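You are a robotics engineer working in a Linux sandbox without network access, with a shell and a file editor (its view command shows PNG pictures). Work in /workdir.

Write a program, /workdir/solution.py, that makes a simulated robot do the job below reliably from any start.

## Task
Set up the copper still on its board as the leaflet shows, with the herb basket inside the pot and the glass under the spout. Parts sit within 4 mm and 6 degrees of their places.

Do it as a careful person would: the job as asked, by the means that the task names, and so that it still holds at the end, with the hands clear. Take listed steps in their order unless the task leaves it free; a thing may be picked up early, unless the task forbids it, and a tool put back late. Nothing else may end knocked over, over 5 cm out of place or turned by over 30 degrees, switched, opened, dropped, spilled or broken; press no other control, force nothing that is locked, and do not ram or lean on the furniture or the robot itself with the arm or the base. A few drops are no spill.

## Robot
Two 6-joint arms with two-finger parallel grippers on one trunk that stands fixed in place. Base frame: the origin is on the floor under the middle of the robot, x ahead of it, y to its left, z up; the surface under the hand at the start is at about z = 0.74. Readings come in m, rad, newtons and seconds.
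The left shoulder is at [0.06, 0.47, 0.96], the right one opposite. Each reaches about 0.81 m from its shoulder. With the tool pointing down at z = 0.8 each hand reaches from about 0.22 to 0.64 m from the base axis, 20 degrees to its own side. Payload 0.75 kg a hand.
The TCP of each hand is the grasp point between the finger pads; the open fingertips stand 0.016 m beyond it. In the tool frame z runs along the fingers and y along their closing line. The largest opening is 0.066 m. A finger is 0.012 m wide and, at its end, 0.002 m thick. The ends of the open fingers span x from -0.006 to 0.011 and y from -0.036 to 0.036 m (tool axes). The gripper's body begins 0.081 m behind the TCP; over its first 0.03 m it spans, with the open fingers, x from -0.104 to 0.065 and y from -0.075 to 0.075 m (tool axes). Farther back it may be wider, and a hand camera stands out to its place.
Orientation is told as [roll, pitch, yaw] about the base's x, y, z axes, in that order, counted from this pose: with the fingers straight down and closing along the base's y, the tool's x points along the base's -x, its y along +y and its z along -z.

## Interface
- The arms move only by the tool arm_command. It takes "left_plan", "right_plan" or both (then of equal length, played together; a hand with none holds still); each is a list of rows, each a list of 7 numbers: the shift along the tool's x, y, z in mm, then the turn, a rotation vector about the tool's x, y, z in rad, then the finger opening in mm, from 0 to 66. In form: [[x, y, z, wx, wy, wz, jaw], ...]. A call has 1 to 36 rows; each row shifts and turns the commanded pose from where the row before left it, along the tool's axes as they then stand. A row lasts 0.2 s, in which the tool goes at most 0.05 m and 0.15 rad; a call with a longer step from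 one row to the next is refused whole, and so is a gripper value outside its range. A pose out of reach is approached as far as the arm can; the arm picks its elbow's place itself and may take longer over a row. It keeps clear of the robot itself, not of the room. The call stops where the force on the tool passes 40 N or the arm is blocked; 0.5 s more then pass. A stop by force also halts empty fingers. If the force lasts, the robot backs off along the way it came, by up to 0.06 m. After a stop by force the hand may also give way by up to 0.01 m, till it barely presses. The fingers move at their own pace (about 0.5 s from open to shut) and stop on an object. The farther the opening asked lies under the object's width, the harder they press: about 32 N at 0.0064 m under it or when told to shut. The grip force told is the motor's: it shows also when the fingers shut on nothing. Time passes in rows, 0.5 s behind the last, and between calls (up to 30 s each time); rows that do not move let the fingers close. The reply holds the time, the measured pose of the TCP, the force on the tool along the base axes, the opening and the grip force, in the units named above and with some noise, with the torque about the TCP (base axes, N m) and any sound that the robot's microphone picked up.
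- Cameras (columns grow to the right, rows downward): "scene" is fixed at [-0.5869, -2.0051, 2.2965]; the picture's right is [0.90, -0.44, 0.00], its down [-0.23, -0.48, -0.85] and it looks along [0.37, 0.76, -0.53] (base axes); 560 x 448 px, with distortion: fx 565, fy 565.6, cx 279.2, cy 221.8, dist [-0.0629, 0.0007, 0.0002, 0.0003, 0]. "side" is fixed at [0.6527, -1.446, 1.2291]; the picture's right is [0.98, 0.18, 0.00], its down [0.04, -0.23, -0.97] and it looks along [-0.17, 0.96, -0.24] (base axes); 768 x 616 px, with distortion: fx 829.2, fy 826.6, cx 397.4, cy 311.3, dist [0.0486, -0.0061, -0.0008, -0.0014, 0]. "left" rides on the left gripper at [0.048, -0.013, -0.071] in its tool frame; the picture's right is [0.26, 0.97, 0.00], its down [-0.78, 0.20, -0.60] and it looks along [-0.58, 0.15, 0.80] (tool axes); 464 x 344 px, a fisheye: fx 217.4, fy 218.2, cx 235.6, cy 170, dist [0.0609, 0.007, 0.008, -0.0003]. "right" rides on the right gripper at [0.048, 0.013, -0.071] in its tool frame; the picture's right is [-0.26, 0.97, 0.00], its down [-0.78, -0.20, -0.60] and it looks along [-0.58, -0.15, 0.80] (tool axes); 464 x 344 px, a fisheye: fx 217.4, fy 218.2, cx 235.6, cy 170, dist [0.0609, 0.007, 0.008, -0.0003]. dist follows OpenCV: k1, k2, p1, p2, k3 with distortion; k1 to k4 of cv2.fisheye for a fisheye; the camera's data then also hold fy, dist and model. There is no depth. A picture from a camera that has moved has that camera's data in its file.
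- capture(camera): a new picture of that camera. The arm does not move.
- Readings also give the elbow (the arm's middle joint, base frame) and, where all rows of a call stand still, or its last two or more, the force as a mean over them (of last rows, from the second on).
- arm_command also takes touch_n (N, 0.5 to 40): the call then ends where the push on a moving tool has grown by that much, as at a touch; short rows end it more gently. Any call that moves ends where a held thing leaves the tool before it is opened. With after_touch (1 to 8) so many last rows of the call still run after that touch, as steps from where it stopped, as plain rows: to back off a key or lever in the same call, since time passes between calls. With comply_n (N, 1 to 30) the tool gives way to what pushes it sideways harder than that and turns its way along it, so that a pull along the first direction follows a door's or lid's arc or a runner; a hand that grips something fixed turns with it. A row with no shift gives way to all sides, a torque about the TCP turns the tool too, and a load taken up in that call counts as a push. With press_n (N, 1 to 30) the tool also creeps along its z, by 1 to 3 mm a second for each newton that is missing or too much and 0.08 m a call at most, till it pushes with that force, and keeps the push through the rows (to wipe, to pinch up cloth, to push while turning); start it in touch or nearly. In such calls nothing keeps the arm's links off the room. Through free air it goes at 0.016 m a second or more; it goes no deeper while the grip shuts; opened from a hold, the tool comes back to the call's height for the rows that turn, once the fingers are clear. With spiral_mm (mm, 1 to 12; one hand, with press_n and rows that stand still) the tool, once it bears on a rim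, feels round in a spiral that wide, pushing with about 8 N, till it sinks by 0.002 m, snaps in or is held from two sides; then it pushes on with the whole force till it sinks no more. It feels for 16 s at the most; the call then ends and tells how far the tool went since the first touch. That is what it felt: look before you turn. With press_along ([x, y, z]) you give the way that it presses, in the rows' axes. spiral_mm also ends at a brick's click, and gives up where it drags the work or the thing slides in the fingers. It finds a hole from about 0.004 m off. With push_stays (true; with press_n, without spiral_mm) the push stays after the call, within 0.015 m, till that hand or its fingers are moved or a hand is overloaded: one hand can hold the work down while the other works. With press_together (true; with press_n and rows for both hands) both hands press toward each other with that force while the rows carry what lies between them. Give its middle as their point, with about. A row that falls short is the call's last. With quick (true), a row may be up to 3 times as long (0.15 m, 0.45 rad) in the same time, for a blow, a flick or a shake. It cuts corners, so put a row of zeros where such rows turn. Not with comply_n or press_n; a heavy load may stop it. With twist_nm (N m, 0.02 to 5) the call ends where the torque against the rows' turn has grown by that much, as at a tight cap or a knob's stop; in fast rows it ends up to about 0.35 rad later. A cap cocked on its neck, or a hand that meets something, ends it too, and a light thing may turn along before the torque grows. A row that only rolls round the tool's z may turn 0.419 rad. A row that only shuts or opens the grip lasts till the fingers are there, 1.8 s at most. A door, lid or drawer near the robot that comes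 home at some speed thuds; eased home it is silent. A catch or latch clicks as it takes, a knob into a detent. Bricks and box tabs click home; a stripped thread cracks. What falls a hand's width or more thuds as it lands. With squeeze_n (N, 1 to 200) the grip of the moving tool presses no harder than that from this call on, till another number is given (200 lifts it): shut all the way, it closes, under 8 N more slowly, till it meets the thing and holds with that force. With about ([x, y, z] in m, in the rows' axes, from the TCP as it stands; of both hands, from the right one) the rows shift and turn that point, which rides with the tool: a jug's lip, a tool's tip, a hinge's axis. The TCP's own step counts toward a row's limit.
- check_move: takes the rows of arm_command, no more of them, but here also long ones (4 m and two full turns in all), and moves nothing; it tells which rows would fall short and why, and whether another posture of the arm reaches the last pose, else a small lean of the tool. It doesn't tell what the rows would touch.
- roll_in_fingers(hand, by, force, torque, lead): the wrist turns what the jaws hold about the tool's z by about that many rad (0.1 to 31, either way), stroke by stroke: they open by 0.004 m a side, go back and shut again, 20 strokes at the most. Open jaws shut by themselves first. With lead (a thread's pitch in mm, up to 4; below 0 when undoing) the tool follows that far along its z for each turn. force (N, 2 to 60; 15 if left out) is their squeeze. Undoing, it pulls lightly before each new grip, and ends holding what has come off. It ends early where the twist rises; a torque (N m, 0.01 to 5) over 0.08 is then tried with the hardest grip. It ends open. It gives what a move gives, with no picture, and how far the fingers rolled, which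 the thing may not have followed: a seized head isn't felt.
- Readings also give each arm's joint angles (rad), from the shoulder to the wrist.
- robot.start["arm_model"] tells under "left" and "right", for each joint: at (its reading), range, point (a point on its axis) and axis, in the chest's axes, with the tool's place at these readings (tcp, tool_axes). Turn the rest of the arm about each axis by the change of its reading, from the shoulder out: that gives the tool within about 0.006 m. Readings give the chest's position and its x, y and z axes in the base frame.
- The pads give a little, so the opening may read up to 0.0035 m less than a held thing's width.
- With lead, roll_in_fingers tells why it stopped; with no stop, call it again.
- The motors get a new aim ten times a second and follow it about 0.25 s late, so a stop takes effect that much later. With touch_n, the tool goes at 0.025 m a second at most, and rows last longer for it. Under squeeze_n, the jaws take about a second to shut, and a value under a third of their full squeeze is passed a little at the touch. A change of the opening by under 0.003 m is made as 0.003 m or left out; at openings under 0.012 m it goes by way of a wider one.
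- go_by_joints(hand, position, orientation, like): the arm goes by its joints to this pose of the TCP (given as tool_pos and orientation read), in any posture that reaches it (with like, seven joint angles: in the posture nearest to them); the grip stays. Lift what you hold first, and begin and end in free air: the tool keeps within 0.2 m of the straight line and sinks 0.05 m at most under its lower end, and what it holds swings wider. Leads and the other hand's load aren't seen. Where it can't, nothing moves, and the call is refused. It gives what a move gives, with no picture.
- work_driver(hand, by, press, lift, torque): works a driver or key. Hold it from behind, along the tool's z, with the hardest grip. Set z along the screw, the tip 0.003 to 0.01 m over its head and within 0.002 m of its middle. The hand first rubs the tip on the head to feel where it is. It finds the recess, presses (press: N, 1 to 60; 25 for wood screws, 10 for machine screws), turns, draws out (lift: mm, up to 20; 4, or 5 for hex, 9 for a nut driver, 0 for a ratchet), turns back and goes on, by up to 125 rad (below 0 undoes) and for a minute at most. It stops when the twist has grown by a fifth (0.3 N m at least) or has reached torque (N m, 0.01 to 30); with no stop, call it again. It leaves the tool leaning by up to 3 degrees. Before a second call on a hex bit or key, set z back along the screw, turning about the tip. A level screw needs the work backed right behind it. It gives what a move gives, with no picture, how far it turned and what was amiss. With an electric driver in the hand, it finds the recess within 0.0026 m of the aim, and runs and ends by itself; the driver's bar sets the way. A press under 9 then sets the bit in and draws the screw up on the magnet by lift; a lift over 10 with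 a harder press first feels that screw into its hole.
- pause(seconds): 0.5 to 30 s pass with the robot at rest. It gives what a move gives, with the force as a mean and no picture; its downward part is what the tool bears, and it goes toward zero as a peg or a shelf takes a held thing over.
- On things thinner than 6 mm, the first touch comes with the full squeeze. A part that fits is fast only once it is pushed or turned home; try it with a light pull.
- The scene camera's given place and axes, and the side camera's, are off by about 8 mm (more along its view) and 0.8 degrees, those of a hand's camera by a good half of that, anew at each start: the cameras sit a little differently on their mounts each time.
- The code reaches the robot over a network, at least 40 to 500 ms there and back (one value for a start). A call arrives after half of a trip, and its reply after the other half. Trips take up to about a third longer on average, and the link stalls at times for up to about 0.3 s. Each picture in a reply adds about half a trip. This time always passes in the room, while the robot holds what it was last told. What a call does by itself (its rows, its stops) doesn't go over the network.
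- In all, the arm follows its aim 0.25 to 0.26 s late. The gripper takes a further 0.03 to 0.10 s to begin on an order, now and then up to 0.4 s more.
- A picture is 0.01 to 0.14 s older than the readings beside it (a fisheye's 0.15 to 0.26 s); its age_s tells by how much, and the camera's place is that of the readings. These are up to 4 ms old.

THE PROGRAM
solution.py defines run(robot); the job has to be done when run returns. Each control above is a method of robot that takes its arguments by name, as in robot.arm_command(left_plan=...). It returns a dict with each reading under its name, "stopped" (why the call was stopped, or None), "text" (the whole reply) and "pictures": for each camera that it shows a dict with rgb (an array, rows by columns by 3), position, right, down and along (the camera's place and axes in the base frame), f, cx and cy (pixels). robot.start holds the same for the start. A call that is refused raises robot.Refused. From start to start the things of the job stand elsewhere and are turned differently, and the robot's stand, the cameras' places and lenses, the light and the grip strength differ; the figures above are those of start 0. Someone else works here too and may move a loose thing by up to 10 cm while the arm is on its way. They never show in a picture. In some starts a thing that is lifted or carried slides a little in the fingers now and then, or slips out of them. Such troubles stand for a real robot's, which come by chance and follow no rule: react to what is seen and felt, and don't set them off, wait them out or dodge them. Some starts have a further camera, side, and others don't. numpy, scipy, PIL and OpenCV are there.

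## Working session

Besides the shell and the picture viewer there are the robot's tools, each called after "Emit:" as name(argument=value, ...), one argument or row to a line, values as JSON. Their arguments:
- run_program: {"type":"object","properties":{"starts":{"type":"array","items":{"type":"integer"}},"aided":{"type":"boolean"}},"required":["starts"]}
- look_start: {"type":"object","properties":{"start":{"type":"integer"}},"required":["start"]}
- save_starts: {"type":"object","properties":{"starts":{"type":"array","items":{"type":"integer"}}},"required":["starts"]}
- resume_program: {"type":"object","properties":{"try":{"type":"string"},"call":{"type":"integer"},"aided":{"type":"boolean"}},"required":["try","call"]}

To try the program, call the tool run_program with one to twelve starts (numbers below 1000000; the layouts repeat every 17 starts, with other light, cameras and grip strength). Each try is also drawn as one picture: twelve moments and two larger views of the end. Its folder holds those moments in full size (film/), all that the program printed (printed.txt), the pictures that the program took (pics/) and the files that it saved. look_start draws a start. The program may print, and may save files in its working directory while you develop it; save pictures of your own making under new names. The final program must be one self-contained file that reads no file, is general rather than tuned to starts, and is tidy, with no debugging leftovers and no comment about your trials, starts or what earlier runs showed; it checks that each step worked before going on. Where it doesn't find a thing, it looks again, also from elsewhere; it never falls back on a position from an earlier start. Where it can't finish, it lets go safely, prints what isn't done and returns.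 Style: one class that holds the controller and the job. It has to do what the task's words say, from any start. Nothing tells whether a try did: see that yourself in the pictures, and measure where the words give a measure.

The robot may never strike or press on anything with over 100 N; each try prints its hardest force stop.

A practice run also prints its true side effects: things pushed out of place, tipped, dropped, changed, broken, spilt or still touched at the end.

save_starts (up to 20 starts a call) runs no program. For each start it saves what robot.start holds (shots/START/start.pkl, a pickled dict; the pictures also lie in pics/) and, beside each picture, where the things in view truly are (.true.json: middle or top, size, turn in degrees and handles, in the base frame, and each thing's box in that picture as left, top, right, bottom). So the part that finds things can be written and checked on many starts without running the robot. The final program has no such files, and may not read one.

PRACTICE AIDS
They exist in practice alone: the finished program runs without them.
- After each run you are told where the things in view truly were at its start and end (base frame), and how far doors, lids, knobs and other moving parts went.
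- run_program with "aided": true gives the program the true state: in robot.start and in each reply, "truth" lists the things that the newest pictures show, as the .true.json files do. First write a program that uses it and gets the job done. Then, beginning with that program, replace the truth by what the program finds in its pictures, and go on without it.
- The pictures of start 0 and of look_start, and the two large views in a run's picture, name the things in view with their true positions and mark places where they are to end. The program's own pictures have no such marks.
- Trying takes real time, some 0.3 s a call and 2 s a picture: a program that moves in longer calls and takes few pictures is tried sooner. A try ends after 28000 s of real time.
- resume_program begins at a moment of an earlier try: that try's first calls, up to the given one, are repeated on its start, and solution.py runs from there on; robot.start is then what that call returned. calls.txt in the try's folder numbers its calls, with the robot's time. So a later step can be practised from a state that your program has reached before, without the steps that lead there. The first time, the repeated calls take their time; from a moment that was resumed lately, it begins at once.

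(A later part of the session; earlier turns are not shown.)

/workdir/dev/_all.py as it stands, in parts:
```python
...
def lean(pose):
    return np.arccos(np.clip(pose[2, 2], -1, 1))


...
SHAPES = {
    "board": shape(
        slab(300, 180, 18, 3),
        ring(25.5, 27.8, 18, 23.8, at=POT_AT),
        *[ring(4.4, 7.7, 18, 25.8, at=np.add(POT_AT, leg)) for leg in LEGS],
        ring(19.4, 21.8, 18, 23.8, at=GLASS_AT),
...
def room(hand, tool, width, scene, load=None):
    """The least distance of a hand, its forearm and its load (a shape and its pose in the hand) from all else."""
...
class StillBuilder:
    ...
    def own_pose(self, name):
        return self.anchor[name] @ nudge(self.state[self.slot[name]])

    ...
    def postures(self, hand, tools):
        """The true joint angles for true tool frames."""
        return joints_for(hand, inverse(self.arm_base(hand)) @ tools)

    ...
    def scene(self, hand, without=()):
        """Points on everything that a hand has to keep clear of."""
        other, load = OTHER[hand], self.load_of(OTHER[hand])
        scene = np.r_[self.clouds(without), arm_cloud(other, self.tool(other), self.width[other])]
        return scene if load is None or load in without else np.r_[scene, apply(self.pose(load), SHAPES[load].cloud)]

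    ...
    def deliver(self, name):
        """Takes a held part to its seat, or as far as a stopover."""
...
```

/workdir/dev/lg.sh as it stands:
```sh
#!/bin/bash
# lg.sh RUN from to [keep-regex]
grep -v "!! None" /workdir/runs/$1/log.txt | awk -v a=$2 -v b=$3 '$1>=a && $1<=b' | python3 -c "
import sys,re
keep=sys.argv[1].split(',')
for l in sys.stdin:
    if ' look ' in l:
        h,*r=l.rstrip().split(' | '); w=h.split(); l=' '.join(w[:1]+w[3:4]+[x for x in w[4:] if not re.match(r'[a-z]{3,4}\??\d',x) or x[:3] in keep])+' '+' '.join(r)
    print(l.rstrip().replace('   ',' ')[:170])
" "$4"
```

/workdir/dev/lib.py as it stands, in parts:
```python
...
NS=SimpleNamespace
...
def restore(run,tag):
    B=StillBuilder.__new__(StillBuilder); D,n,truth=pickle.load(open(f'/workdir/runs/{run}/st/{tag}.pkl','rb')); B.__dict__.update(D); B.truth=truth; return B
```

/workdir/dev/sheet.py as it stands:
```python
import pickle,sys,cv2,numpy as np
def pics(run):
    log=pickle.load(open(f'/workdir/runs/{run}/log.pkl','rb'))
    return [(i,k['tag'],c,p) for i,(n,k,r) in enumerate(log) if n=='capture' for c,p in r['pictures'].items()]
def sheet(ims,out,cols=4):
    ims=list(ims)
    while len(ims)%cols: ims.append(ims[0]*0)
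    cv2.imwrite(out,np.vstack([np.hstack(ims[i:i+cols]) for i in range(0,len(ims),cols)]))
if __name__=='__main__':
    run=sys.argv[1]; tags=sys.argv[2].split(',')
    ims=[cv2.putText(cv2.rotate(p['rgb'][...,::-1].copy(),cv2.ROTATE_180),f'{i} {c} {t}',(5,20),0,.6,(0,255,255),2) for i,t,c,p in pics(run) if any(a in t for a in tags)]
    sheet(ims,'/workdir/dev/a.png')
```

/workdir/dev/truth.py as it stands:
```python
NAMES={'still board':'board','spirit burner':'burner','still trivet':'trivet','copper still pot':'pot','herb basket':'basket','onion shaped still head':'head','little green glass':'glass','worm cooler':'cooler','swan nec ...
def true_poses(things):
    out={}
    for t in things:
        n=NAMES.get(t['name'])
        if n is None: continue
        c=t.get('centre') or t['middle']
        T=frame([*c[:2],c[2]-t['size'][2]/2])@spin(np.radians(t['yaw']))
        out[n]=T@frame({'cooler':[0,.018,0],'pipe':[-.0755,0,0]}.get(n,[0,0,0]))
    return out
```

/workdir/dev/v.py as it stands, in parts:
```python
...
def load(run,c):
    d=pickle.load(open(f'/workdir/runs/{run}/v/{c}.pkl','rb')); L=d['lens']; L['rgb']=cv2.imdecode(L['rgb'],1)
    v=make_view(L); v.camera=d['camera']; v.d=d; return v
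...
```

```bash
cd /workdir; cat src/2_parts.py; cat src/4_vision.py
```

```text
# ---------------------------------------------------------------- the parts
# Each part's frame lies in the middle of its foot, z up.

POT_AT, COOLER_AT, GLASS_AT = (-78.2, 18.1), (81.9, 18.0), (81.9, -55.3)
LEGS = [(46 * np.cos(a), 46 * np.sin(a)) for a in np.radians([90, 210, 330])]
PIPE_SPAN = 160

SHAPES = {
    "board": shape(
        slab(300, 180, 18, 3),
        ring(25.5, 27.8, 18, 23.8, at=POT_AT),
        *[ring(4.4, 7.7, 18, 25.8, at=np.add(POT_AT, leg)) for leg in LEGS],
        ring(19.4, 21.8, 18, 23.8, at=GLASS_AT),
        turned([(0, 18), (33.7, 18), (33.7, 25.9), (16.6, 36.1), (16.5, 40), (21.3, 57.7), (14.8, 81.5), (23, 82.5),
                (44.3, 90.9), (44.3, 100), (0, 100)], at=COOLER_AT),
        ring(41.4, 43.3, 100, 116, at=COOLER_AT, arc=(-79, 259))),
    "burner": shape(turned([(0, 0), (23.4, 0), (24.1, 1.2), *curve([(24.1, 20.7), (20.1, 26), (15, 28.8), (7, 29.3)]),
                            (7, 35.3), (2.9, 35.3), (2.9, 42), (0, 42)])),
    "trivet": shape(ring(42.3, 49.9, 54.4, 66), *[rod(3.3, 0, 54.4, at=leg) for leg in LEGS]),
    "pot": shape(turned([(0, 0), *curve([(40.9, 0), (53.7, 10), (59.3, 24), (60.4, 38), (57.2, 52), (48, 66),
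                                         (35.6, 76.2), (26.4, 80.4)]), (26.4, 104), (24.6, 104)],
                        hidden=[(24.6, 55), (0, 55)])),
    "basket": shape(turned([(0, 0), (23.2, 0), (23.2, 38.2), (27.2, 38.2), (27.2, 39.4), (20.5, 39.4)],
                           hidden=[(20.5, 2), (0, 2)]),
                    turned([(2.2, 34), (2.2, 46), (4.1, 46), (7, 48.3), (7, 61.7), (4.9, 64), (0, 64)],
                           hidden=[(0, 2), (2.2, 2)])),
    "head": shape(turned([(28, 0), (30.1, 0), *curve([(30.1, 16), (38.6, 25), (40.2, 38), (37.1, 51), (25.5, 63),
                                                      (16.2, 73), (10.7, 79.5)]), (10.7, 102), (7.7, 102)],
                         hidden=[(7.7, 70), (0, 70), (0, 45), (28, 40)])),
    "glass": shape(turned([(0, 0), (18, 0), (21.8, 55)], hidden=[(20, 55), (16.5, 7), (0, 7)])),
    "cooler": shape(turned([(0, 0), (39.8, 0), (39.8, 69.5), (41.3, 72.2), (36.7, 72.2)], hidden=[(37, 55), (0, 55)]),
                    turned([(9, 75), (9, 97), (7, 97)], hidden=[(7, 55), (9, 55)]),
                    tube(curve([(0, -39, 9.9), (0, -50, 9.9), (0, -60, 9.7), (0, -67, 8.6), (0, -72.9, 4.9)], 4),
                         3.5, 3.5)),
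    "pipe": shape(turned([(11.8, 74.5), (14.7, 74.5), (14.7, 92.8), (8.6, 103.2), (6.5, 116), (6, 116.2), (6, 136),
                          (3.5, 136)], hidden=[(3.5, 106), (0, 106), (0, 90), (11.8, 90)]),
                  tube(curve([(4, 0, 108), (25, 0, 115.4), (50, 0, 117), (75, 0, 110.8), (100, 0, 100.4),
                              (125, 0, 84.8), (149.7, 0, 60), (160, 0, 36), (PIPE_SPAN, 0, 18)], 10), 7.3, 4.7),
                  turned([(0, 0), (4.8, 0), (4.8, 18)], hidden=[(4, 22), (0, 22)], at=(PIPE_SPAN, 0))),
    "thermometer": shape(turned([(0, 29.7), (15.2, 29.7), (17, 32.2), (17, 40.6), (16, 42), (0, 42)]),
                         turned([(0, 0), (1.2, 0), (2.2, 3.5), (2.2, 29.7), (0, 29.7)])),
    "holder": shape(turned([(0, 0), (20, 0), (20, 4.5), (8.8, 4.5), (8.8, 27), (0, 27)])),
    "rest": shape(slab(220, 60, 12, 3), rod(10.6, 12, 102, at=(-80, 0)), ring(6.3, 13, 12, 24.2, at=(80, 0))),
}

COLOUR_OF = {"board": "dark wood", "rest": "pale wood", "pot": "copper", "cooler": "copper", "head": "copper",
             "pipe": "copper", "trivet": "iron", "basket": "brass", "burner": "brass", "glass": "green",
             "holder": "pale wood", "thermometer": "white"}
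# After what turn about its upright a part looks the same again; the others are round.
PERIOD = {"board": 2 * np.pi, "rest": 2 * np.pi, "pipe": 2 * np.pi, "cooler": 2 * np.pi, "trivet": 2 * np.pi / 3}
LONG = ("board", "rest", "pipe")
PIPE_ON_REST = 12 * MM
SPOUT_BACK = np.array([(0, -48, 15), (0, -58, 15), (0, -68, 13.5)]) * MM


def turns_of(name, step):
    period = PERIOD.get(name, 2 * np.pi)
    return np.arange(0, period - 1e-6, step)


def middle_of(name):
    return (SHAPES[name].low + SHAPES[name].high) / 2


def laid(name, turn):
    """The pose of a part that is turned by a rotation vector and lies on the table, its middle over the origin."""
    pose = frame(axes=rotation(turn)) @ frame(-middle_of(name))
    return raised(pose, TABLE - apply(pose, SHAPES[name].cloud)[:, 2].min())


def stances(name, fallen):
    """The ways in which a part stands on the table, or else may lie there after a fall."""
    if not fallen:
        foot = frame(UP * (TABLE + PIPE_ON_REST * (name == "pipe")))
        return [foot @ spin(angle) for angle in turns_of(name, 6 * DEG)[:None if name in LONG else 1]]
    if name == "pipe":
        return [spin(angle) @ laid(name, [side * np.pi / 2, 0, 0]) for side in (1, -1) for angle in turns_of(name, 0.17)]
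    return [laid(name, [np.pi, 0, 0])] + [spin(angle) @ laid(name, [tilt * DEG, 0, 0])
                                          for tilt in (-40, -65, -90, -115, -140) for angle in np.arange(0, 6.28, 0.35)]


# ---------------------------------------------------------------- pictures

def project(lens, points):
    """Fisheye pixels of points given in the camera's frame."""
    radius = np.hypot(points[..., 0], points[..., 1]) + 1e-12
    angle = np.arctan2(radius, points[..., 2])
    a2, (k1, k2, k3, k4) = angle * angle, (float(k) for k in lens["dist"])
    scale = angle * (1 + a2 * (k1 + a2 * (k2 + a2 * (k3 + a2 * k4)))) / radius
    return np.stack([lens["f"] * scale * points[..., 0] + lens["cx"],
                     lens["fy"] * scale * points[..., 1] + lens["cy"]], -1)


def camera_frame(picture):
    axes = np.transpose([picture["right"], picture["down"], picture["along"]])
    return frame(picture["position"], Rotation.from_matrix(axes).as_matrix())


def sample(image, pixels, how=cv2.INTER_LINEAR):
    return cv2.remap(image, pixels.astype(np.float32), None, how)


def make_view(picture):
    image = picture["rgb"].astype(np.float32)
    rows, columns = np.indices(image.shape[:2])
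    lit = np.hypot(columns - picture["cx"], rows - picture["cy"]) < 1.17 * picture["f"]
    lit[:2], lit[-2:], lit[:, :2], lit[:, -2:] = False, False, False, False
    return SimpleNamespace(lens=picture, image=image, usable=lit.astype(np.uint8), edges={})


def mask_fingers(view, mount, width):
    hidden = np.zeros_like(view.usable)
    for model, pose in hand_pieces(inverse(mount), width)[1:]:
        for hull in model.hulls:
            pixels = np.round(project(view.lens, apply(pose, hull))).astype(np.int32)
            cv2.fillConvexPoly(hidden, cv2.convexHull(pixels), 1)
    view.usable = view.usable & (1 - cv2.dilate(hidden, np.ones((5, 5))))
    view.edges = {}


def in_view(view, points):
    """Which points, given in the camera's frame, fall on usable pixels."""
    if not len(points):
        return np.zeros(0, bool)
    return sample(view.usable, project(view.lens, points)[None], cv2.INTER_NEAREST)[0] > 0


def visible_edges(view, model, pose, others, spacing=3.0):
    """Unhidden edge points of a shape at `pose` in the camera's frame, and their normals."""
    eye = inverse(pose)[:3, 3]
    points, normals, outward = contour(model, eye)
    keep = np.flatnonzero(in_view(view, apply(pose, points)))
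    lifted = points + 0.45 * MM * outward + 0.3 * MM * normals + 1.2 * MM * unit(eye - points)
    keep = keep[~blocked(model, eye, lifted[keep])]
    cells = (project(view.lens, apply(pose, points[keep])) / spacing).astype(int) @ [1, 4096]
    keep = keep[np.unique(cells, return_index=True)[1]]
    for other, other_pose, margin in others:
        step = inverse(other_pose) @ pose
        keep = keep[~blocked(other, apply(step, eye), apply(step, lifted[keep]), margin)]
    return points[keep], normals[keep]


def edge_strength(view, blur):
    """How near each pixel lies to an edge, from 0 to 255, for eight directions of its normal."""
    if blur not in view.edges:
        smooth = cv2.GaussianBlur(view.image, None, 0.7)
        dx, dy = (cv2.Sobel(smooth, cv2.CV_32F, 1 - k, k, scale=1 / 8) for k in (0, 1))
        xx, xy, yy = (dx * dx).sum(2), (dx * dy).sum(2), (dy * dy).sum(2)
        size, angle = np.sqrt(xx + yy), np.arctan2(2 * xy, xx - yy) / 2
        pixels = np.dstack(np.indices(size.shape)[::-1])
        step = np.dstack([np.cos(angle), np.sin(angle)])
        crest = (size >= sample(size, pixels + step)) & (size >= sample(size, pixels - step)) & (view.usable > 0)
        layers = []
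        for k in range(8):
            along = crest & (np.abs(wrapped(angle - k * np.pi / 8, np.pi)) < 0.33)
            near = [cv2.distanceTransform((~(along & (size > level))).astype(np.uint8), cv2.DIST_L2, 3)
                    for level in (5, 12)]
            layers.append(np.minimum(near, 1e3))
        for width in (1.3, 3.0):
            view.edges[width] = np.array([255 * np.exp(-0.5 * (near / width) ** 2).mean(0) for near in layers], np.uint8)
    return view.edges[blur]


def edge_scores(view, pose, points, normals, twists, blur):
    """The mean edge strength under a contour, for each of many twists of its pose."""
    turns = pose[:3, :3] @ Rotation.from_rotvec(twists[:, 3:]).as_matrix()
    moved = (points @ turns.transpose(0, 2, 1) + apply(pose, twists[:, None, :3])).astype(np.float32)
    across = project(view.lens, apply(pose, points + MM * normals)) - project(view.lens, apply(pose, points))
    layer = np.round(np.arctan2(across[:, 1], across[:, 0]) / (np.pi / 8)).astype(int) % 8
    pixels = np.clip(np.round(project(view.lens, moved)).astype(int), 0, np.array(view.usable.shape[::-1]) - 1)
    return edge_strength(view, blur)[layer, pixels[..., 1], pixels[..., 0]].mean(1) / 255


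def resolution(view, pose, points):
    """Pixels per metre at each point; up close, no finer than the shapes are true."""
    return np.minimum(view.lens["f"] / np.linalg.norm(apply(pose, points), axis=1), 1.6 / MM)


def edge_candidates(view, pose, points, normals, reach):
    """For each contour point, the offsets in pixels and the weights of the picture's edges across it."""
    middle = apply(pose, points)
    across = normals @ pose[:3, :3].T / resolution(view, pose, points)[:, None]
    along = np.cross(unit(middle), across)
    steps = np.arange(-reach - 1, reach + 1.01, 0.5)
    line = middle[:, None] + steps[:, None] * across[:, None]
    pixels = [project(view.lens, line + s * along[:, None]) for s in (-1, 0, 1)]
    colours = sum(sample(view.image, p, cv2.INTER_CUBIC) for p in pixels) / 3
    slope = np.linalg.norm(colours[:, 2:] - colours[:, :-2], axis=-1)
    before, peak, after = slope[:, :-2], slope[:, 1:-1], slope[:, 2:]
    offsets = steps[2:-2] + 0.25 * (before - after) / np.minimum(before - 2 * peak + after, -1e-6)
    usable = sample(view.usable, pixels[1], cv2.INTER_NEAREST)[:, 2:-2] > 0
    peak = np.where((peak > before) & (peak >= after) & usable, peak, 0)
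    best = np.argsort(-peak, 1)[:, :3]
    peak = np.take_along_axis(peak, best, 1)
    weights = np.minimum(peak / 16, 1) ** 2 * np.sqrt(peak / (peak[:, :1] + 1e-6))
    return np.take_along_axis(offsets, best, 1), weights


def pixel_slopes(view, pose, points, normals):
    """How far each contour point moves across its edge, in pixels, for a twist of the pose."""
    return resolution(view, pose, points)[:, None] * np.c_[normals, np.cross(points, normals)]


def coarse_twist(view, pose, points, normals, prior, doubt):
    """Searches the twists that the prior allows for the one that lays the contour on edges."""
    random = np.random.default_rng(0)
    pick = random.permutation(len(points))[:140]
    root = np.linalg.cholesky(prior)
    draws = random.normal(size=(int(np.clip(60 * doubt ** 1.5, 200, 3000)), 6)) * 1.3
    draws[0] = 0
    scatter = min(0.5, 3 / doubt)
    for blur in (3.0, 3.0, 3.0, 1.3, 1.3):
        scores = edge_scores(view, pose, points[pick], normals[pick], draws @ root.T, blur)
        best = draws[np.argsort(0.002 * (draws ** 2).sum(1) - scores)[:12]]
        draws = np.r_[best, np.repeat(best, 25, 0) + scatter * random.normal(size=(300, 6))]
        scatter *= 0.7
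    return root @ best[0]


def fit_in_views(model, pose, views, screens, deviations):
    """Searches round a pose, shifting a shape and turning it about its middle, for edges in several views at once."""
    random, middle = np.random.default_rng(0), (model.low + model.high) / 2
    for scale in (1, 1, 0.7, 0.5, 0.35, 0.25, 0.15, 0.1):
        twists = scale * deviations * random.normal(size=(400, 6))
        twists[0] = 0
        twists[:, :3] += middle - Rotation.from_rotvec(twists[:, 3:]).apply(middle)
        scores = np.zeros(len(twists))
        for view, others in zip(views, screens):
            local = inverse(view.camera) @ pose
            points, normals = visible_edges(view, model, local, others, 5.0)
            if len(points) > 8:
                scores += edge_scores(view, local, points, normals, twists, 3.0 if scale > 0.3 else 1.3)
        pose = pose @ nudge(twists[np.argsort(-scores)[:3]].mean(0))
    return pose


def fit_shape(view, model, pose, prior, others=()):
    """Fits a shape's pose in the camera's frame to the picture's edges, given a covariance for it."""
    points, normals = visible_edges(view, model, pose, others)
    if len(points) < 14:
        return None
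    slopes = pixel_slopes(view, pose, points, normals)
    doubt = np.sqrt(((slopes @ prior) * slopes).sum(1).mean())
    start, stiffness = pose, np.linalg.inv(prior)
    stages = [(3, (1.3, 0.9, 0.7, 0.7))]
    if doubt > 1.5:
        pose = pose @ nudge(coarse_twist(view, pose, points, normals, prior, doubt))
        stages = [(6, (3, 2.2, 1.6))] * (2 if doubt > 8 else 1) + stages
    for reach, widths in stages:
        if pose is not start:
            points, normals = visible_edges(view, model, pose, others)
            if len(points) < 14:
                return None
        offsets, weights = edge_candidates(view, pose, points, normals, reach)
        # A seventh unknown lets the whole outline swell, as blur and glare make it do.
        slopes = np.c_[pixel_slopes(view, pose, points, normals), np.ones(len(points))]
        step, so_far = np.zeros(7), gap(start, pose)
        for width in widths:
            match = weights * np.exp(-0.5 * ((offsets - (slopes @ step)[:, None]) / width) ** 2)
            trust = match.sum(1) / (match.sum(1) + 0.15)
            target = (match * offsets).sum(1) / (match.sum(1) + 1e-9)
            weighted = slopes.T * trust / (0.4 + width) ** 2
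            information = weighted @ slopes + np.diag([0, 0, 0, 0, 0, 0, 16])
            step = np.linalg.solve(information + block_diag(stiffness, 0),
                                   weighted @ target - np.r_[stiffness @ so_far, 0])
        pose = pose @ nudge(step[:6])
    total = gap(start, pose)
    return SimpleNamespace(
        pose=pose, count=len(points), support=np.minimum(match.sum(1), 1).mean(), pull=stiffness @ total,
        surprise=np.sqrt(total @ stiffness @ total), doubt=doubt,
        information=information[:6, :6] - np.outer(information[6, :6], information[6, :6]) / information[6, 6])


# Colours against the table's: log(red / green), log(green / blue), log(brightness), and their deviations.
COLOURS = {
    "dark wood": [(0.27, 0.19, -0.5), (0.08, 0.1, 0.3)],
    "pale wood": [(0.16, 0.27, 0.0), (0.06, 0.08, 0.25)],
    "copper": [(0.52, 0.42, -0.55), (0.17, 0.15, 0.6)],
    "brass": [(0.18, 0.65, -0.42), (0.09, 0.22, 0.5)],
    "iron": [(0.02, 0.0, -1.0), (0.08, 0.08, 0.35)],
    "green": [(-0.27, 0.09, -0.33), (0.13, 0.1, 0.3)],
    "white": [(-0.05, -0.08, 0.38), (0.07, 0.08, 0.15)],
}
CELL = 4 * MM


def colour_features(view):
    """The picture's colours against those of the bare table, or None if it shows too little table."""
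    smooth = np.log(cv2.GaussianBlur(view.image, None, 0.8) + 8)
    table = np.mgrid[0.28:0.72:0.01, -0.6:0.6:0.01, TABLE:1:1].reshape(3, -1).T
    table = apply(inverse(view.camera), table)
    table = table[in_view(view, table)]
    if len(table) < 100:
        return None
    colours = sample(smooth, project(view.lens, table)[None])[0]
    tint = np.ptp(colours, axis=1)
    red, green, blue = np.moveaxis(smooth - np.median(colours[tint < np.percentile(tint, 60)], 0), -1, 0)
    return np.dstack([red - green, green - blue, (red + green + blue) / 3])


def colour_volumes(views, colours, low, high):
    """For each colour, how much the views show it along their rays through each cell over the table."""
    size = np.ceil((high - low) / CELL).astype(int)
    cells = np.moveaxis(np.indices(size, np.float32), 0, -1) * np.float32(CELL) + np.float32(low)
    sums = {colour: np.zeros(size, np.float32) for colour in colours}
    weights = np.full(size, 0.1, np.float32)
    for view in views:
        features = colour_features(view)
        if features is None:
            continue
        deviations = {colour: (features - np.float32(COLOURS[colour][0])) / np.float32(COLOURS[colour][1])
                      for colour in colours}
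        likeness = {colour: np.exp(-0.25 * (off ** 4).sum(-1) ** 0.7) for colour, off in deviations.items()}
        back = np.float32(inverse(view.camera))
        for i, layer in enumerate(cells):
            local = apply(back, layer)
            pixels = project(view.lens, local)
            weight = sample(view.usable, pixels, cv2.INTER_NEAREST) / (0.4 + 8 * (local ** 2).sum(-1))
            weights[i] += weight
            for colour in colours:
                sums[colour][i] += weight * sample(likeness[colour], pixels)
    return {colour: total / weights for colour, total in sums.items()}


def likely_places(model, poses, volume, low, count):
    """The poses at which a shape is best filled by a colour and not surrounded by it."""
    random = np.random.default_rng(0)
    around = random.uniform(model.low - 0.014, model.high + 0.014, (3000, 3))
    around = around[np.abs(distance_to(model, around) - 0.011) < 0.003][:150]
    inside = random.uniform(model.low, model.high, (40000, 3))
    inside = inside[distance_to(model, inside) < 0][:150]
    pad = int(np.linalg.norm(np.maximum(model.high, -model.low)) / CELL) + 6
    layers = np.ascontiguousarray(np.pad(volume, [(pad, pad), (pad, pad), (0, 0)]).transpose(2, 0, 1))
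    rows, columns, levels = volume.shape
    scores = np.zeros((len(poses), rows, columns), np.float32)
    for score, pose in zip(scores, poses):
        for points, sign in ((inside, 1), (around, -1)):
            cells = np.round((apply(pose, points) - UP * low[2]) / CELL).astype(int)
            cells = cells[(cells[:, 2] >= 0) & (cells[:, 2] < levels)]
            for i, j, k in cells:
                score += sign / len(cells) * layers[k, pad + i:pad + i + rows, pad + j:pad + j + columns]
    places = []
    while len(places) < count and scores.max() > 0.03:
        best, i, j = np.unravel_index(scores.argmax(), scores.shape)
        places.append((scores[best, i, j], frame([low[0] + i * CELL, low[1] + j * CELL, 0]) @ poses[best]))
        alike = [np.linalg.norm(gap(poses[best], pose)[3:]) < 0.4 for pose in poses]
        scores[alike, max(i - 5, 0):i + 6, max(j - 5, 0):j + 6] = 0
    return places
```

```bash
cd /workdir/dev; export OMP_NUM_THREADS=1 OPENBLAS_NUM_THREADS=1; python v.py 018_start18 436n 438n 445n 447n; grep -n "^43[4-9]" ../runs/018_start18/log.txt | cut -c1-250; python - <<'E'
import pickle
for c in (436,438,445):
    d=pickle.load(open(f'/workdir/runs/018_start18/v/{c}.pkl','rb')); print(d['truth'].get('thermometer',[None])[0])
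E
```

```text
253:436 t760  look r rest91 ther69 hold88 lean 0.0 | true z740 tilt 0 d(-23.8 -14.2 -0.0)
254:437 t762    !! None ['heard: thud']
255:438 t762    MOVED thermometer (59.0 77.0 0.0) yaw -18.0 tilt 180
256:438 t762  look r rest90 ther?8 lean 0.0 | true z740 tilt 180 d(-82.8 -91.2 -0.0)
257:439 t762  look r rest86 ther?5 lean 0.0 | true z740 tilt 180 d(-82.8 -91.2 -0.0)
258:439 t762   FAIL in pick Lost('the thermometer is not where it was')
259:439 t762   FAIL in advance Lost('the thermometer is not where it was')
260:439 t762 RECOVER
{'name': 'dial thermometer', 'centre': [0.496, -0.432, 0.761], 'size': [0.034, 0.034, 0.042], 'yaw': -24.0, 'tilt': 0, 'foot_top_z': [0.74, 0.782]}
{'name': 'dial thermometer', 'centre': [0.555, -0.355, 0.761], 'size': [0.034, 0.034, 0.042], 'yaw': -42.0, 'tilt': 180, 'foot_top_z': [0.74, 0.782]}
{'name': 'dial thermometer', 'centre': [0.555, -0.355, 0.761], 'size': [0.034, 0.034, 0.042], 'yaw': -42.0, 'tilt': 180, 'foot_top_z': [0.74, 0.782]}
```

View /workdir/dev/a.png

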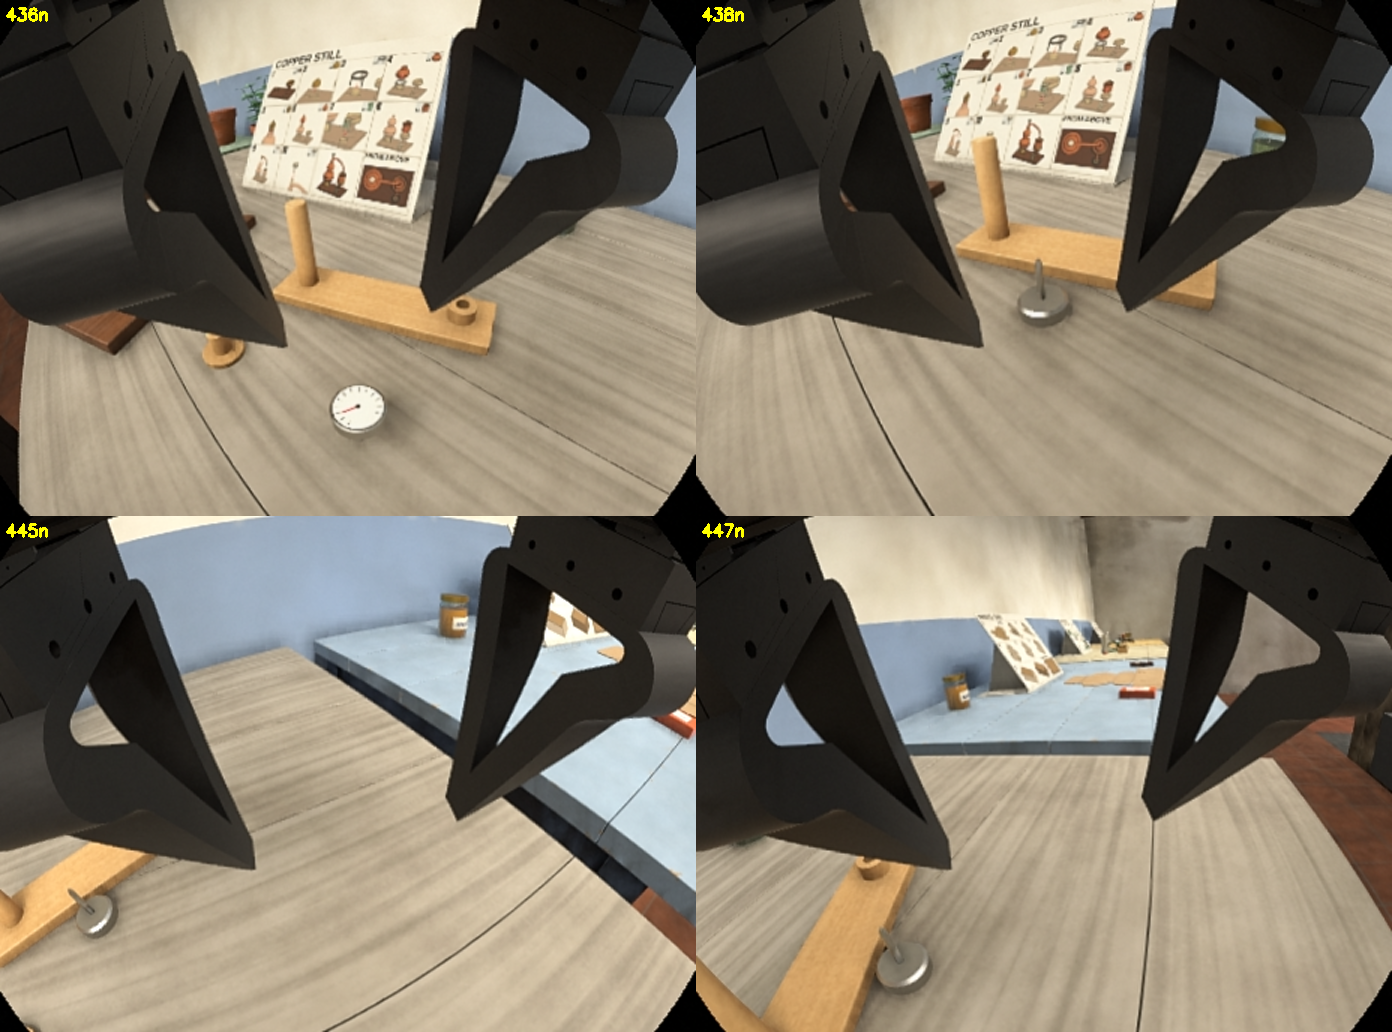

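```bash
cd /workdir; dev/lg.sh 018_start21 160 200 pot,tri | cut -c1-200; grep -c "force" runs/018_start21/log.txt; grep "!!" runs/018_start21/log.txt | cut -c1-230 | sed -n 1,14p
```

```text
163 t394  MOVED pot (55.0 4.0 0.0) yaw 1.0 tilt 0
163 l pot?26 triv?25 lean 0.1 true z740 tilt 0 d(-56.0 -1.5 0.1)
164 l pot?23 triv?30 lean 0.1 true z740 tilt 0 d(-56.0 -1.5 0.1)
164 t394 FAIL in pick Lost('the pot is not where it was')
164 t394 FAIL in advance Lost('the pot is not where it was')
164 t394 RECOVER
165 t398 jaw l 66 -> 65.7 F 0.1
168 t410 jaw r 66 -> 66.0 F 0.1
168 t410 LOSE pot
168 t410 FIND_AGAIN pot
170 l
170 t413 watch az -56 dip 57 d 0.29
172 l triv74
172 t418 watch az 35 dip 45 d 0.29
174 l
174 t424 watch az -178 dip 63 d 0.29
174 t424 PICK left pot tilt 82 at (0.0 0.0 93.0) from (47.1 26.6 74.0) q (0.9 0.8 1.8 -1.5 1.5 2.6)
177 l pot73 lean 0.1 true z740 tilt 0 d(-1.3 2.3 0.1)
179 l pot72 lean 0.2 true z740 tilt 0 d(-1.4 2.3 0.1)
181 l pot73 lean 0.3 true z740 tilt 0 d(-1.4 2.2 0.2)
182 t447 jaw l 0 -> 53.6 F 32.8
184 l pot82 grip (-1.5 -0.7 95.4) w53.5 lean 1.0 true z759 tilt 0 d(-1.4 2.2 1.1)
184 t449 INSERT left pot
187 t474  drive l 3 err (1.7 -0.2 -5.7) 0.7deg F(14.2 -11.8 -7.4)
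188 l pot?24 grip (-1.5 -0.7 95.4) w52.7 seat (0.2 0.2 20.4) lean 0.6 true z841 tilt 34 d(-13.8 22.3 -5.2)
189 l pot?43 grip (-1.5 -0.7 95.4) w52.7 seat (0.1 0.3 20.4) lean 0.6 true z841 tilt 34 d(-13.9 22.4 -5.2)
190 l pot?38 grip (-1.5 -0.7 95.4) w52.7 seat (0.0 0.3 20.5) lean 0.6 true z841 tilt 34 d(-14.0 22.4 -5.1)
192 r pot?37 triv74 grip (-1.5 -0.7 95.4) w52.7 seat (0.1 0.2 20.8) lean 0.7 true z841 tilt 34 d(-12.9 22.3 -4.8)
192 t482 watch az 56 dip 31 d 0.21
196 l pot?40 grip (-1.5 -0.7 95.4) w52.7 seat (-0.2 -0.0 16.8) lean 0.2 true z837 tilt 35 d(-13.2 22.0 -4.8)
198 r pot73 triv83 grip (-0.2 0.7 99.0) w52.7 seat (27.2 -45.2 29.3) lean 33.7 true z837 tilt 35 d(15.3 -23.2 7.7)
198 t496 watch az -5 dip 32 d 0.26
200 t503  drive l 1 err (1.3 -1.2 8.4) 0.8deg F(3.3 -2.6 -2.1)
133
202 t506    !! stopped in row 3 (left hand): the force on the tool passed its limit at 40 N (the readings are from after the stop); the commanded pose is now the measured one ['stopped in row 3 (left hand): the force on the tool p
207 t518    !! stopped in row 5 (left hand): the force on the tool passed its limit at 40 N (the readings are from after the stop); the commanded pose is now the measured one ['stopped in row 5 (left hand): the force on the tool p
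211 t526    !! stopped in row 7 (left hand): the force on the tool passed its limit at 40 N (the readings are from after the stop); the commanded pose is now the measured one ['stopped in row 7 (left hand): the force on the tool p
215 t533    !! stopped in row 6 (left hand): the force on the tool passed its limit at 40 N (the readings are from after the stop); the commanded pose is now the measured one ['stopped in row 6 (left hand): the force on the tool p
246 t606    !! stopped in row 5 (right hand): the force on the tool passed its limit at 40 N (the readings are from after the stop); the commanded pose is now the measured one ['stopped in row 5 (right hand): the force on the tool
248 t608    !! stopped in row 4 (right hand): the force on the tool passed its limit at 40 N (the readings are from after the stop); the commanded pose is now the measured one ['stopped in row 4 (right hand): the force on the tool
252 t615    !! stopped in row 5 (right hand): the force on the tool passed its limit at 40 N (the readings are from after the stop); the commanded pose is now the measured one ['stopped in row 5 (right hand): the force on the tool
254 t620    !! stopped in row 15 (right hand): the held thing left the tool; the commanded pose is now the measured one ['stopped in row 15 (right hand): the held thing left the tool; the commanded pose is now the measured one']
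285 t699    !! stopped in row 6 (right hand): the force on the tool passed its limit at 40 N (the readings are from after the stop); the commanded pose is now the measured one ['stopped in row 6 (right hand): the force on the tool
287 t702    !! stopped in row 5 (right hand): the force on the tool passed its limit at 40 N (the readings are from after the stop); the commanded pose is now the measured one ['stopped in row 5 (right hand): the force on the tool
289 t706    !! stopped in row 8 (right hand): the force on the tool passed its limit at 40 N (the readings are from after the stop); the commanded pose is now the measured one ['stopped in row 8 (right hand): the force on the tool
293 t713    !! stopped in row 6 (right hand): the force on the tool passed its limit at 40 N (the readings are from after the stop); the commanded pose is now the measured one ['stopped in row 6 (right hand): the force on the tool
295 t715    !! stopped in row 4 (right hand): the force on the tool passed its limit at 40 N (the readings are from after the stop); the commanded pose is now the measured one ['stopped in row 4 (right hand): the force on the tool
297 t719    !! stopped in row 6 (right hand): the force on the tool passed its limit at 40 N (the readings are from after the stop); the commanded pose is now the measured one ['stopped in row 6 (right hand): the force on the tool
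```

```bash
cd /workdir; cat dev/lib.py | head -60; cat dev/r1.py | head -40; cat dev/cfg.py; cat dev/sum.py
```

```text
import glob,pickle,sys,time
sys.path.insert(0,'/workdir/dev')
_src=''.join(open(_f).read() for _f in sorted(glob.glob('/workdir/src/*.py'))); open('/workdir/dev/_all.py','w').write(_src)
exec(compile(_src,'/workdir/dev/_all.py','exec'))
from sheet import sheet
np.set_printoptions(precision=2,suppress=True,linewidth=190)
NS=SimpleNamespace
exec(open('/workdir/dev/truth.py').read())
def overlay(view,items,s=2,label='',mask=False,gamma=1):
    im=((view.image[...,::-1]/255)**gamma*255).astype(np.uint8)
    if mask: im[view.usable==0,2]=np.maximum(im[view.usable==0,2],170)
    im=cv2.resize(im,None,fx=s,fy=s,interpolation=cv2.INTER_CUBIC)
    for X,c in items:
        for u in project(view.lens,X): cv2.circle(im,tuple(np.round(((u+.5)*s-.5)*16).astype(int)),12,c,-1,shift=4)
    return cv2.putText(cv2.rotate(im,cv2.ROTATE_180),label,(5,20),0,.55,(0,255,255),2)
def layout(s):
    import json; out={}
    for f in glob.glob(f'/workdir/shots/{s}/pics/*.true.json'):
        j=json.load(open(f)); out.update(true_poses(j if isinstance(j,list) else j['things']))
    return out
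def restore(run,tag):
    B=StillBuilder.__new__(StillBuilder); D,n,truth=pickle.load(open(f'/workdir/runs/{run}/st/{tag}.pkl','rb')); B.__dict__.update(D); B.truth=truth; return B
from lib import *
def explain(B,hand,goal):
    scene=B.scene(hand); name=B.load_of(hand); load=name and (SHAPES[name],B.own_pose(name)); w=max(B.width[hand],B.jaw[hand]); start=B.tool(hand)
    print(' start',B.postures(hand,start),'%.0f'%(1e3*room(hand,start,w,scene,load)),'goal',B.postures(hand,goal),'%.0f'%(1e3*room(hand,goal,w,scene,load)),'esc',[round(1e3*room(hand,t,w,scene,load)) for t in B.escapes(hand,start)],[round(1e3*room(hand,t,w,scene,load)) for t in B.escapes(hand,goal)])
    A=[start]+B.escapes(hand,start); G=[goal]+B.escapes(hand,goal)
    print(' ','|'.join(' '.join('x' if (t:=B.sweep(hand,a,g)) is None else '%.0f'%(1e3*min(room(hand,x,w,scene,load) for x in t[::2])) for g in G) for a in A))
class Stop(Exception): pass
if __name__=='__main__':
    B=restore('015_start5','c428'); B.joints['right']=joints_for('right',PARK['right'])
    def travel(h,g):
        if h=='left': explain(B,h,g); raise Stop
    B.travel=travel
    try: B.deliver('pipe')
    except Stop: pass
    B=restore('015_start12','c366'); d=pickle.load(open('/workdir/runs/015_start12/v/375.pkl','rb')); B.joints=d['joints']
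    r=B.route; cnt=[0]
    def route(h,g,m=.02):
        x=r(h,g,m); print('route',x is not None); cnt[0]+=1
        if cnt[0]<3: explain(B,h,g)
        if x: raise Stop
    B.route=route; part=PARTS['pipe']; mouth=apply(raised(B.seat('pipe'),part.entry+.004),part.leads).mean(0); last=B.seat('pipe')@inverse(B.own_pose('pipe'))
    try: B.watch('left',mouth,['pipe','head','cooler'],[unit(np.array([np.cos(-86*DEG),np.sin(-86*DEG),-.28]))],[last,backed(last)])
    except (Stop,Failure) as e: print(repr(e))
CFG.update(wall=2400)
# short account of runs: python dev/sum.py 014
import sys,re,glob,numpy as np
for f in sorted(glob.glob(f'/workdir/runs/{sys.argv[1]}*/log.txt')):
    print('##',f.split('/')[-2]); cur=None; parts=[]
    for l in open(f):
        m=re.match(r'(\d+) t(\d+) (.*)',l)
        if not m: print('  ',l.rstrip()[:150]); continue
        n,t,x=int(m[1]),int(m[2]),m[3]
        if x.startswith('=====') or x.startswith('END'): cur=dict(name=x.split()[1][:4] if x[0]=='=' else x,n=n,t=t,g=[],low=0,ev=[],sup=[],seat=''); parts.append(cur); continue
        if cur is None: continue
        g=re.search(r'grip \((.*?)\)',x)
        if g: cur['g'].append([float(v) for v in g[1].split()])
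        s=re.search(r' '+cur['name']+r'\??(\d+)',x)
        if s and 'look' in x: cur['sup'].append(int(s[1]))
        s=re.search(r'seat (\(.*?\)( yaw \S+)?)',x)
        if s: cur['seat']=s[1]
        if x.startswith('LOWER'): cur['low']+=1
        if x.startswith('PICK'): cur['ev'].append(f'{n}:'+x[5]+x.split()[4]); cur['g'].append(None)
        if x.startswith(('SET_DOWN','FIND')): cur['ev'].append(f'{n}:'+x[:4])
        if 'FAIL in advance' in x: cur['ev'].append(f'{n}:'+re.sub(r'.*\([\'"]|[\'"]\)|the ','',x)[:34])
        if 'MOVED' in x: cur['ev'].append(f'{n}:'+' '.join(x.split()[:5]))
        if '!!' in x: cur['ev'].append(f'{n}:!'+re.sub(r'.*?(\(row \d+: |hand\): |\[.)','',x,count=1)[:36])
    for p,q in zip(parts,parts[1:]+[None]):
        if p['name'].startswith('END'): print('  ',p['n'],p['t'],p['name']); continue
        d=[np.linalg.norm(np.subtract(a,b)) for a,b in zip(p['g'],p['g'][1:]) if a and b]
        print(f"  {p['n']} {p['name']} {(q['t']-p['t']) if q else '?'}s low{p['low']} slide{max(d,default=0):.0f} sup{min(p['sup'],default=0)}/{int(np.median(p['sup'] or [0]))} {p['seat']}",'; '.join(p['ev'][:int(sys.argv[2]) if len(sys.argv)>2 else 9]))
```

```bash
cd /workdir/dev; export OMP_NUM_THREADS=1 OPENBLAS_NUM_THREADS=1; cat > r3.py <<'E'
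from lib import *
class Stop(Exception): pass
B=restore('018_start21','c184')
def drive(hand,stages,pace=1,learn=True):
    print('drive',hand,pace)
    if hand=='left':
        own=B.own_pose('pot')
        for st in stages:
            for T in st[::max(len(st)//8,1)]+st[-1:]:
                P=T@own; print('  ',P[:3,3],'lean %.0f'%np.degrees(lean(P)),B.postures(hand,T), 'room %.0f'%(1e3*room(hand,T,B.width[hand],B.scene(hand),(SHAPES['pot'],own))))
            print()
        raise Stop
B.drive=drive; B.look=lambda h,*a:NS(fits={})
try: B.deliver('pot')
except Stop: pass
E
python r3.py; sed -n '184,190p' ../runs/018_start21/calls.txt | cut -c1-200; ./lg.sh 018_start21 240 300 pot | cut -c1-200 | head -60
```

```text
drive left 0.75
   [0.47 0.26 0.77] lean 1 [ 0.94  0.73  1.81 -1.5   1.47  2.53] room 17
   [0.48 0.26 0.78] lean 1 [ 0.94  0.7   1.8  -1.49  1.48  2.5 ] room 21
   [0.48 0.26 0.8 ] lean 1 [ 0.94  0.67  1.8  -1.49  1.48  2.47] room 27
   [0.48 0.26 0.81] lean 1 [ 0.94  0.64  1.8  -1.49  1.48  2.44] room 30
   [0.48 0.26 0.82] lean 1 [ 0.94  0.61  1.8  -1.49  1.48  2.41] room 30
   [0.48 0.26 0.83] lean 1 [ 0.94  0.59  1.8  -1.48  1.49  2.38] room 30
   [0.48 0.26 0.85] lean 1 [ 0.94  0.56  1.8  -1.48  1.49  2.35] room 30
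   [0.48 0.26 0.86] lean 1 [ 0.94  0.53  1.8  -1.48  1.49  2.32] room 30
   [0.48 0.26 0.87] lean 1 [ 0.94  0.5   1.8  -1.48  1.49  2.29] room 30
   [0.48 0.26 0.88] lean 1 [ 0.94  0.47  1.8  -1.47  1.5   2.27] room 30
   [0.48 0.26 0.9 ] lean 1 [ 0.94  0.44  1.8  -1.47  1.5   2.24] room 30
   [0.47 0.26 0.91] lean 1 [ 0.94  0.41  1.8  -1.47  1.5   2.21] room 30
   [0.47 0.27 0.92] lean 1 [ 0.94  0.38  1.8  -1.47  1.5   2.18] room 30
   [0.47 0.27 0.92] lean 1 [ 0.94  0.38  1.8  -1.47  1.5   2.18] room 30

   [0.46 0.27 0.91] lean 6 [ 0.93  0.38  1.79 -1.41  1.48  2.1 ] room 30
   [0.38 0.27 0.86] lean 39 [ 0.9   0.38  1.75 -0.99  1.35  1.59] room 30
   [0.32 0.24 0.85] lean 65 [ 0.87  0.37  1.71 -0.58  1.21  1.08] room 30
   [0.29 0.2  0.86] lean 78 [ 0.84  0.36  1.67 -0.16  1.07  0.57] room 30
   [0.29 0.15 0.87] lean 73 [0.8  0.36 1.63 0.25 0.93 0.06] room 30
   [0.32 0.08 0.89] lean 55 [ 0.77  0.35  1.58  0.67  0.79 -0.45] room 23
   [0.37 0.03 0.93] lean 33 [ 0.74  0.35  1.54  1.08  0.65 -0.96] room 30
   [0.45 0.   0.99] lean 13 [ 0.71  0.34  1.5   1.49  0.52 -1.48] room 30
   [0.51 0.01 1.03] lean 0 [ 0.68  0.34  1.46  1.85  0.4  -1.91] room 30

   [0.52 0.   1.02] lean 0 [ 0.68  0.37  1.45  1.88  0.41 -1.94] room 30
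   [ 0.52 -0.    1.  ] lean 0 [ 0.68  0.43  1.42  1.93  0.42 -2.  ] room 30
   [ 0.53 -0.01  0.98] lean 0 [ 0.68  0.49  1.4   1.98  0.44 -2.06] room 30
   [ 0.54 -0.02  0.96] lean 0 [ 0.68  0.54  1.37  2.03  0.45 -2.12] room 30
   [ 0.55 -0.02  0.94] lean 0 [ 0.68  0.6   1.34  2.09  0.47 -2.18] room 30
   [ 0.55 -0.03  0.92] lean 0 [ 0.68  0.66  1.31  2.14  0.48 -2.24] room 30
   [ 0.56 -0.03  0.9 ] lean 0 [ 0.68  0.72  1.28  2.19  0.5  -2.3 ] room 30
   [ 0.57 -0.04  0.88] lean 0 [ 0.68  0.78  1.26  2.24  0.52 -2.35] room 30
   [ 0.57 -0.04  0.85] lean 0 [ 0.68  0.83  1.23  2.3   0.53 -2.41] room 30
   [ 0.57 -0.04  0.84] lean 0 [ 0.68  0.86  1.22  2.32  0.54 -2.44] room 18

184 449.1 s capture
185 461.4 s arm_command
186 469.7 s arm_command
187 473.6 s arm_command
188 474.1 s capture
189 474.8 s capture
190 475.6 s capture
240 r pot73 lean 0.4 true z740 tilt 0 d(-2.1 1.7 0.4)
243 r pot76 lean 0.4 true z740 tilt 0 d(-2.1 1.8 0.4)
245 t604 jaw r 0 -> 53.6 F 33.0
246 t606  !! stopped in row 5 (right hand): the force on the tool passed its limit at 40 N (the readings are from after the stop); the commanded pose is now the measured 
248 t608  !! stopped in row 4 (right hand): the force on the tool passed its limit at 40 N (the readings are from after the stop); the commanded pose is now the measured 
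249 t610 FAIL in drive Failure('the right arm was stopped: stopped in row 4 (right hand): the force on the tool passed its limit at 40 N (the readings are from after the 
249 t610 FAIL in drive Failure('the right arm was stopped: stopped in row 4 (right hand): the force on the tool passed its limit at 40 N (the readings are from after the 
249 t610 FAIL in drive Failure('the right arm was stopped: stopped in row 4 (right hand): the force on the tool passed its limit at 40 N (the readings are from after the 
249 t610 FAIL in drive Failure('the right arm was stopped: stopped in row 4 (right hand): the force on the tool passed its limit at 40 N (the readings are from after the 
249 t610 FAIL in pick Failure('the right arm was stopped: stopped in row 4 (right hand): the force on the tool passed its limit at 40 N (the readings are from after the s
249 t610 FAIL in advance Failure('the right arm was stopped: stopped in row 4 (right hand): the force on the tool passed its limit at 40 N (the readings are from after th
249 t610 RECOVER
250 t611 jaw r 0 -> 53.6 F 33.2
251 t613 jaw l 66 -> 65.7 F 0.0
251 t613 INSERT right pot
252 t615  !! stopped in row 5 (right hand): the force on the tool passed its limit at 40 N (the readings are from after the stop); the commanded pose is now the measured 
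254 t620  !! stopped in row 15 (right hand): the held thing left the tool; the commanded pose is now the measured one ['stopped in row 15 (right hand): the held thing lef
255 t622 FAIL in drive Failure('the right arm was stopped: stopped in row 15 (right hand): the held thing left the tool; the commanded pose is now the measured one')
255 t622 FAIL in drive Failure('the right arm was stopped: stopped in row 15 (right hand): the held thing left the tool; the commanded pose is now the measured one')
255 t622 FAIL in drive Failure('the right arm was stopped: stopped in row 15 (right hand): the held thing left the tool; the commanded pose is now the measured one')
255 t622 FAIL in drive Failure('the right arm was stopped: stopped in row 15 (right hand): the held thing left the tool; the commanded pose is now the measured one')
255 t622 FAIL in insert Failure('the right arm was stopped: stopped in row 15 (right hand): the held thing left the tool; the commanded pose is now the measured one')
255 t622 FAIL in advance Failure('the right arm was stopped: stopped in row 15 (right hand): the held thing left the tool; the commanded pose is now the measured one')
255 t622 RECOVER
256 t623 jaw r 0 -> 0.0 F 23.2
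256 t623 LOSE pot
257 t625 jaw l 66 -> 65.7 F 0.0
258 t627 jaw r 14 -> 14.0 F 0.0
259 t635 FIND_AGAIN pot
261 l
261 t639 watch az -71 dip 57 d 0.29
263 l
263 t644 watch az 27 dip 54 d 0.29
265 l
265 t652 watch az 167 dip 63 d 0.29
265 t652 PICK right pot tilt 45 at (0.0 0.0 93.0) from (34.0 15.6 74.0) q (1.1 0.9 1.1 0.6 0.5 -0.8)
268 r pot72 lean 0.1 true z740 tilt 0 d(-1.3 3.0 0.1)
270 r pot74 lean 0.1 true z740 tilt 0 d(-1.5 2.7 0.1)
272 r pot79 lean 0.2 true z740 tilt 0 d(-1.6 2.5 0.1)
277 r pot82 lean 0.2 true z740 tilt 0 d(-2.6 2.4 0.1)
282 t694 jaw r 0 -> 53.1 F 33.2
283 t696  drive r 1 err (-1.0 0.9 -13.0) 1.0deg F(9.8 15.7 -8.9)
284 r pot83 grip (0.1 -0.3 92.4) w53.1 lean 1.8 true z746 tilt 2 d(-3.8 1.8 0.2)
284 t696 INSERT right pot
285 t699  !! stopped in row 6 (right hand): the force on the tool passed its limit at 40 N (the readings are from after the stop); the commanded pose is now the measured 
287 t702  !! stopped in row 5 (right hand): the force on the tool passed its limit at 40 N (the readings are from after the stop); the commanded pose is now the measured 
289 t706  !! stopped in row 8 (right hand): the force on the tool passed its limit at 40 N (the readings are from after the stop); the commanded pose is now the measured 
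290 t707 FAIL in drive Failure('the right arm was stopped: stopped in row 8 (right hand): the force on the tool passed its limit at 40 N (the readings are from after the 
290 t707 FAIL in drive Failure('the right arm was stopped: stopped in row 8 (right hand): the force on the tool passed its limit at 40 N (the readings are from after the 
290 t707 FAIL in drive Failure('the right arm was stopped: stopped in row 8 (right hand): the force on the tool passed its limit at 40 N (the readings are from after the 
290 t707 FAIL in drive Failure('the right arm was stopped: stopped in row 8 (right hand): the force on the tool passed its limit at 40 N (the readings are from after the 
290 t707 FAIL in drive Failure('the right arm was stopped: stopped in row 8 (right hand): the force on the tool passed its limit at 40 N (the readings are from after the 
290 t707 FAIL in drive Failure('the right arm was stopped: stopped in row 8 (right hand): the force on the tool passed its limit at 40 N (the readings are from after the 
290 t707 FAIL in insert Failure('the right arm was stopped: stopped in row 8 (right hand): the force on the tool passed its limit at 40 N (the readings are from after the
290 t707 FAIL in advance Failure('the right arm was stopped: stopped in row 8 (right hand): the force on the tool passed its limit at 40 N (the readings are from after th
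290 t707 RECOVER
291 t709 jaw r 0 -> 53.1 F 33.2
292 t710 jaw l 66 -> 65.7 F 0.0
292 t710 INSERT right pot
293 t713  !! stopped in row 6 (right hand): the force on the tool passed its limit at 40 N (the readings are from after the stop); the commanded pose is now the measured 
```

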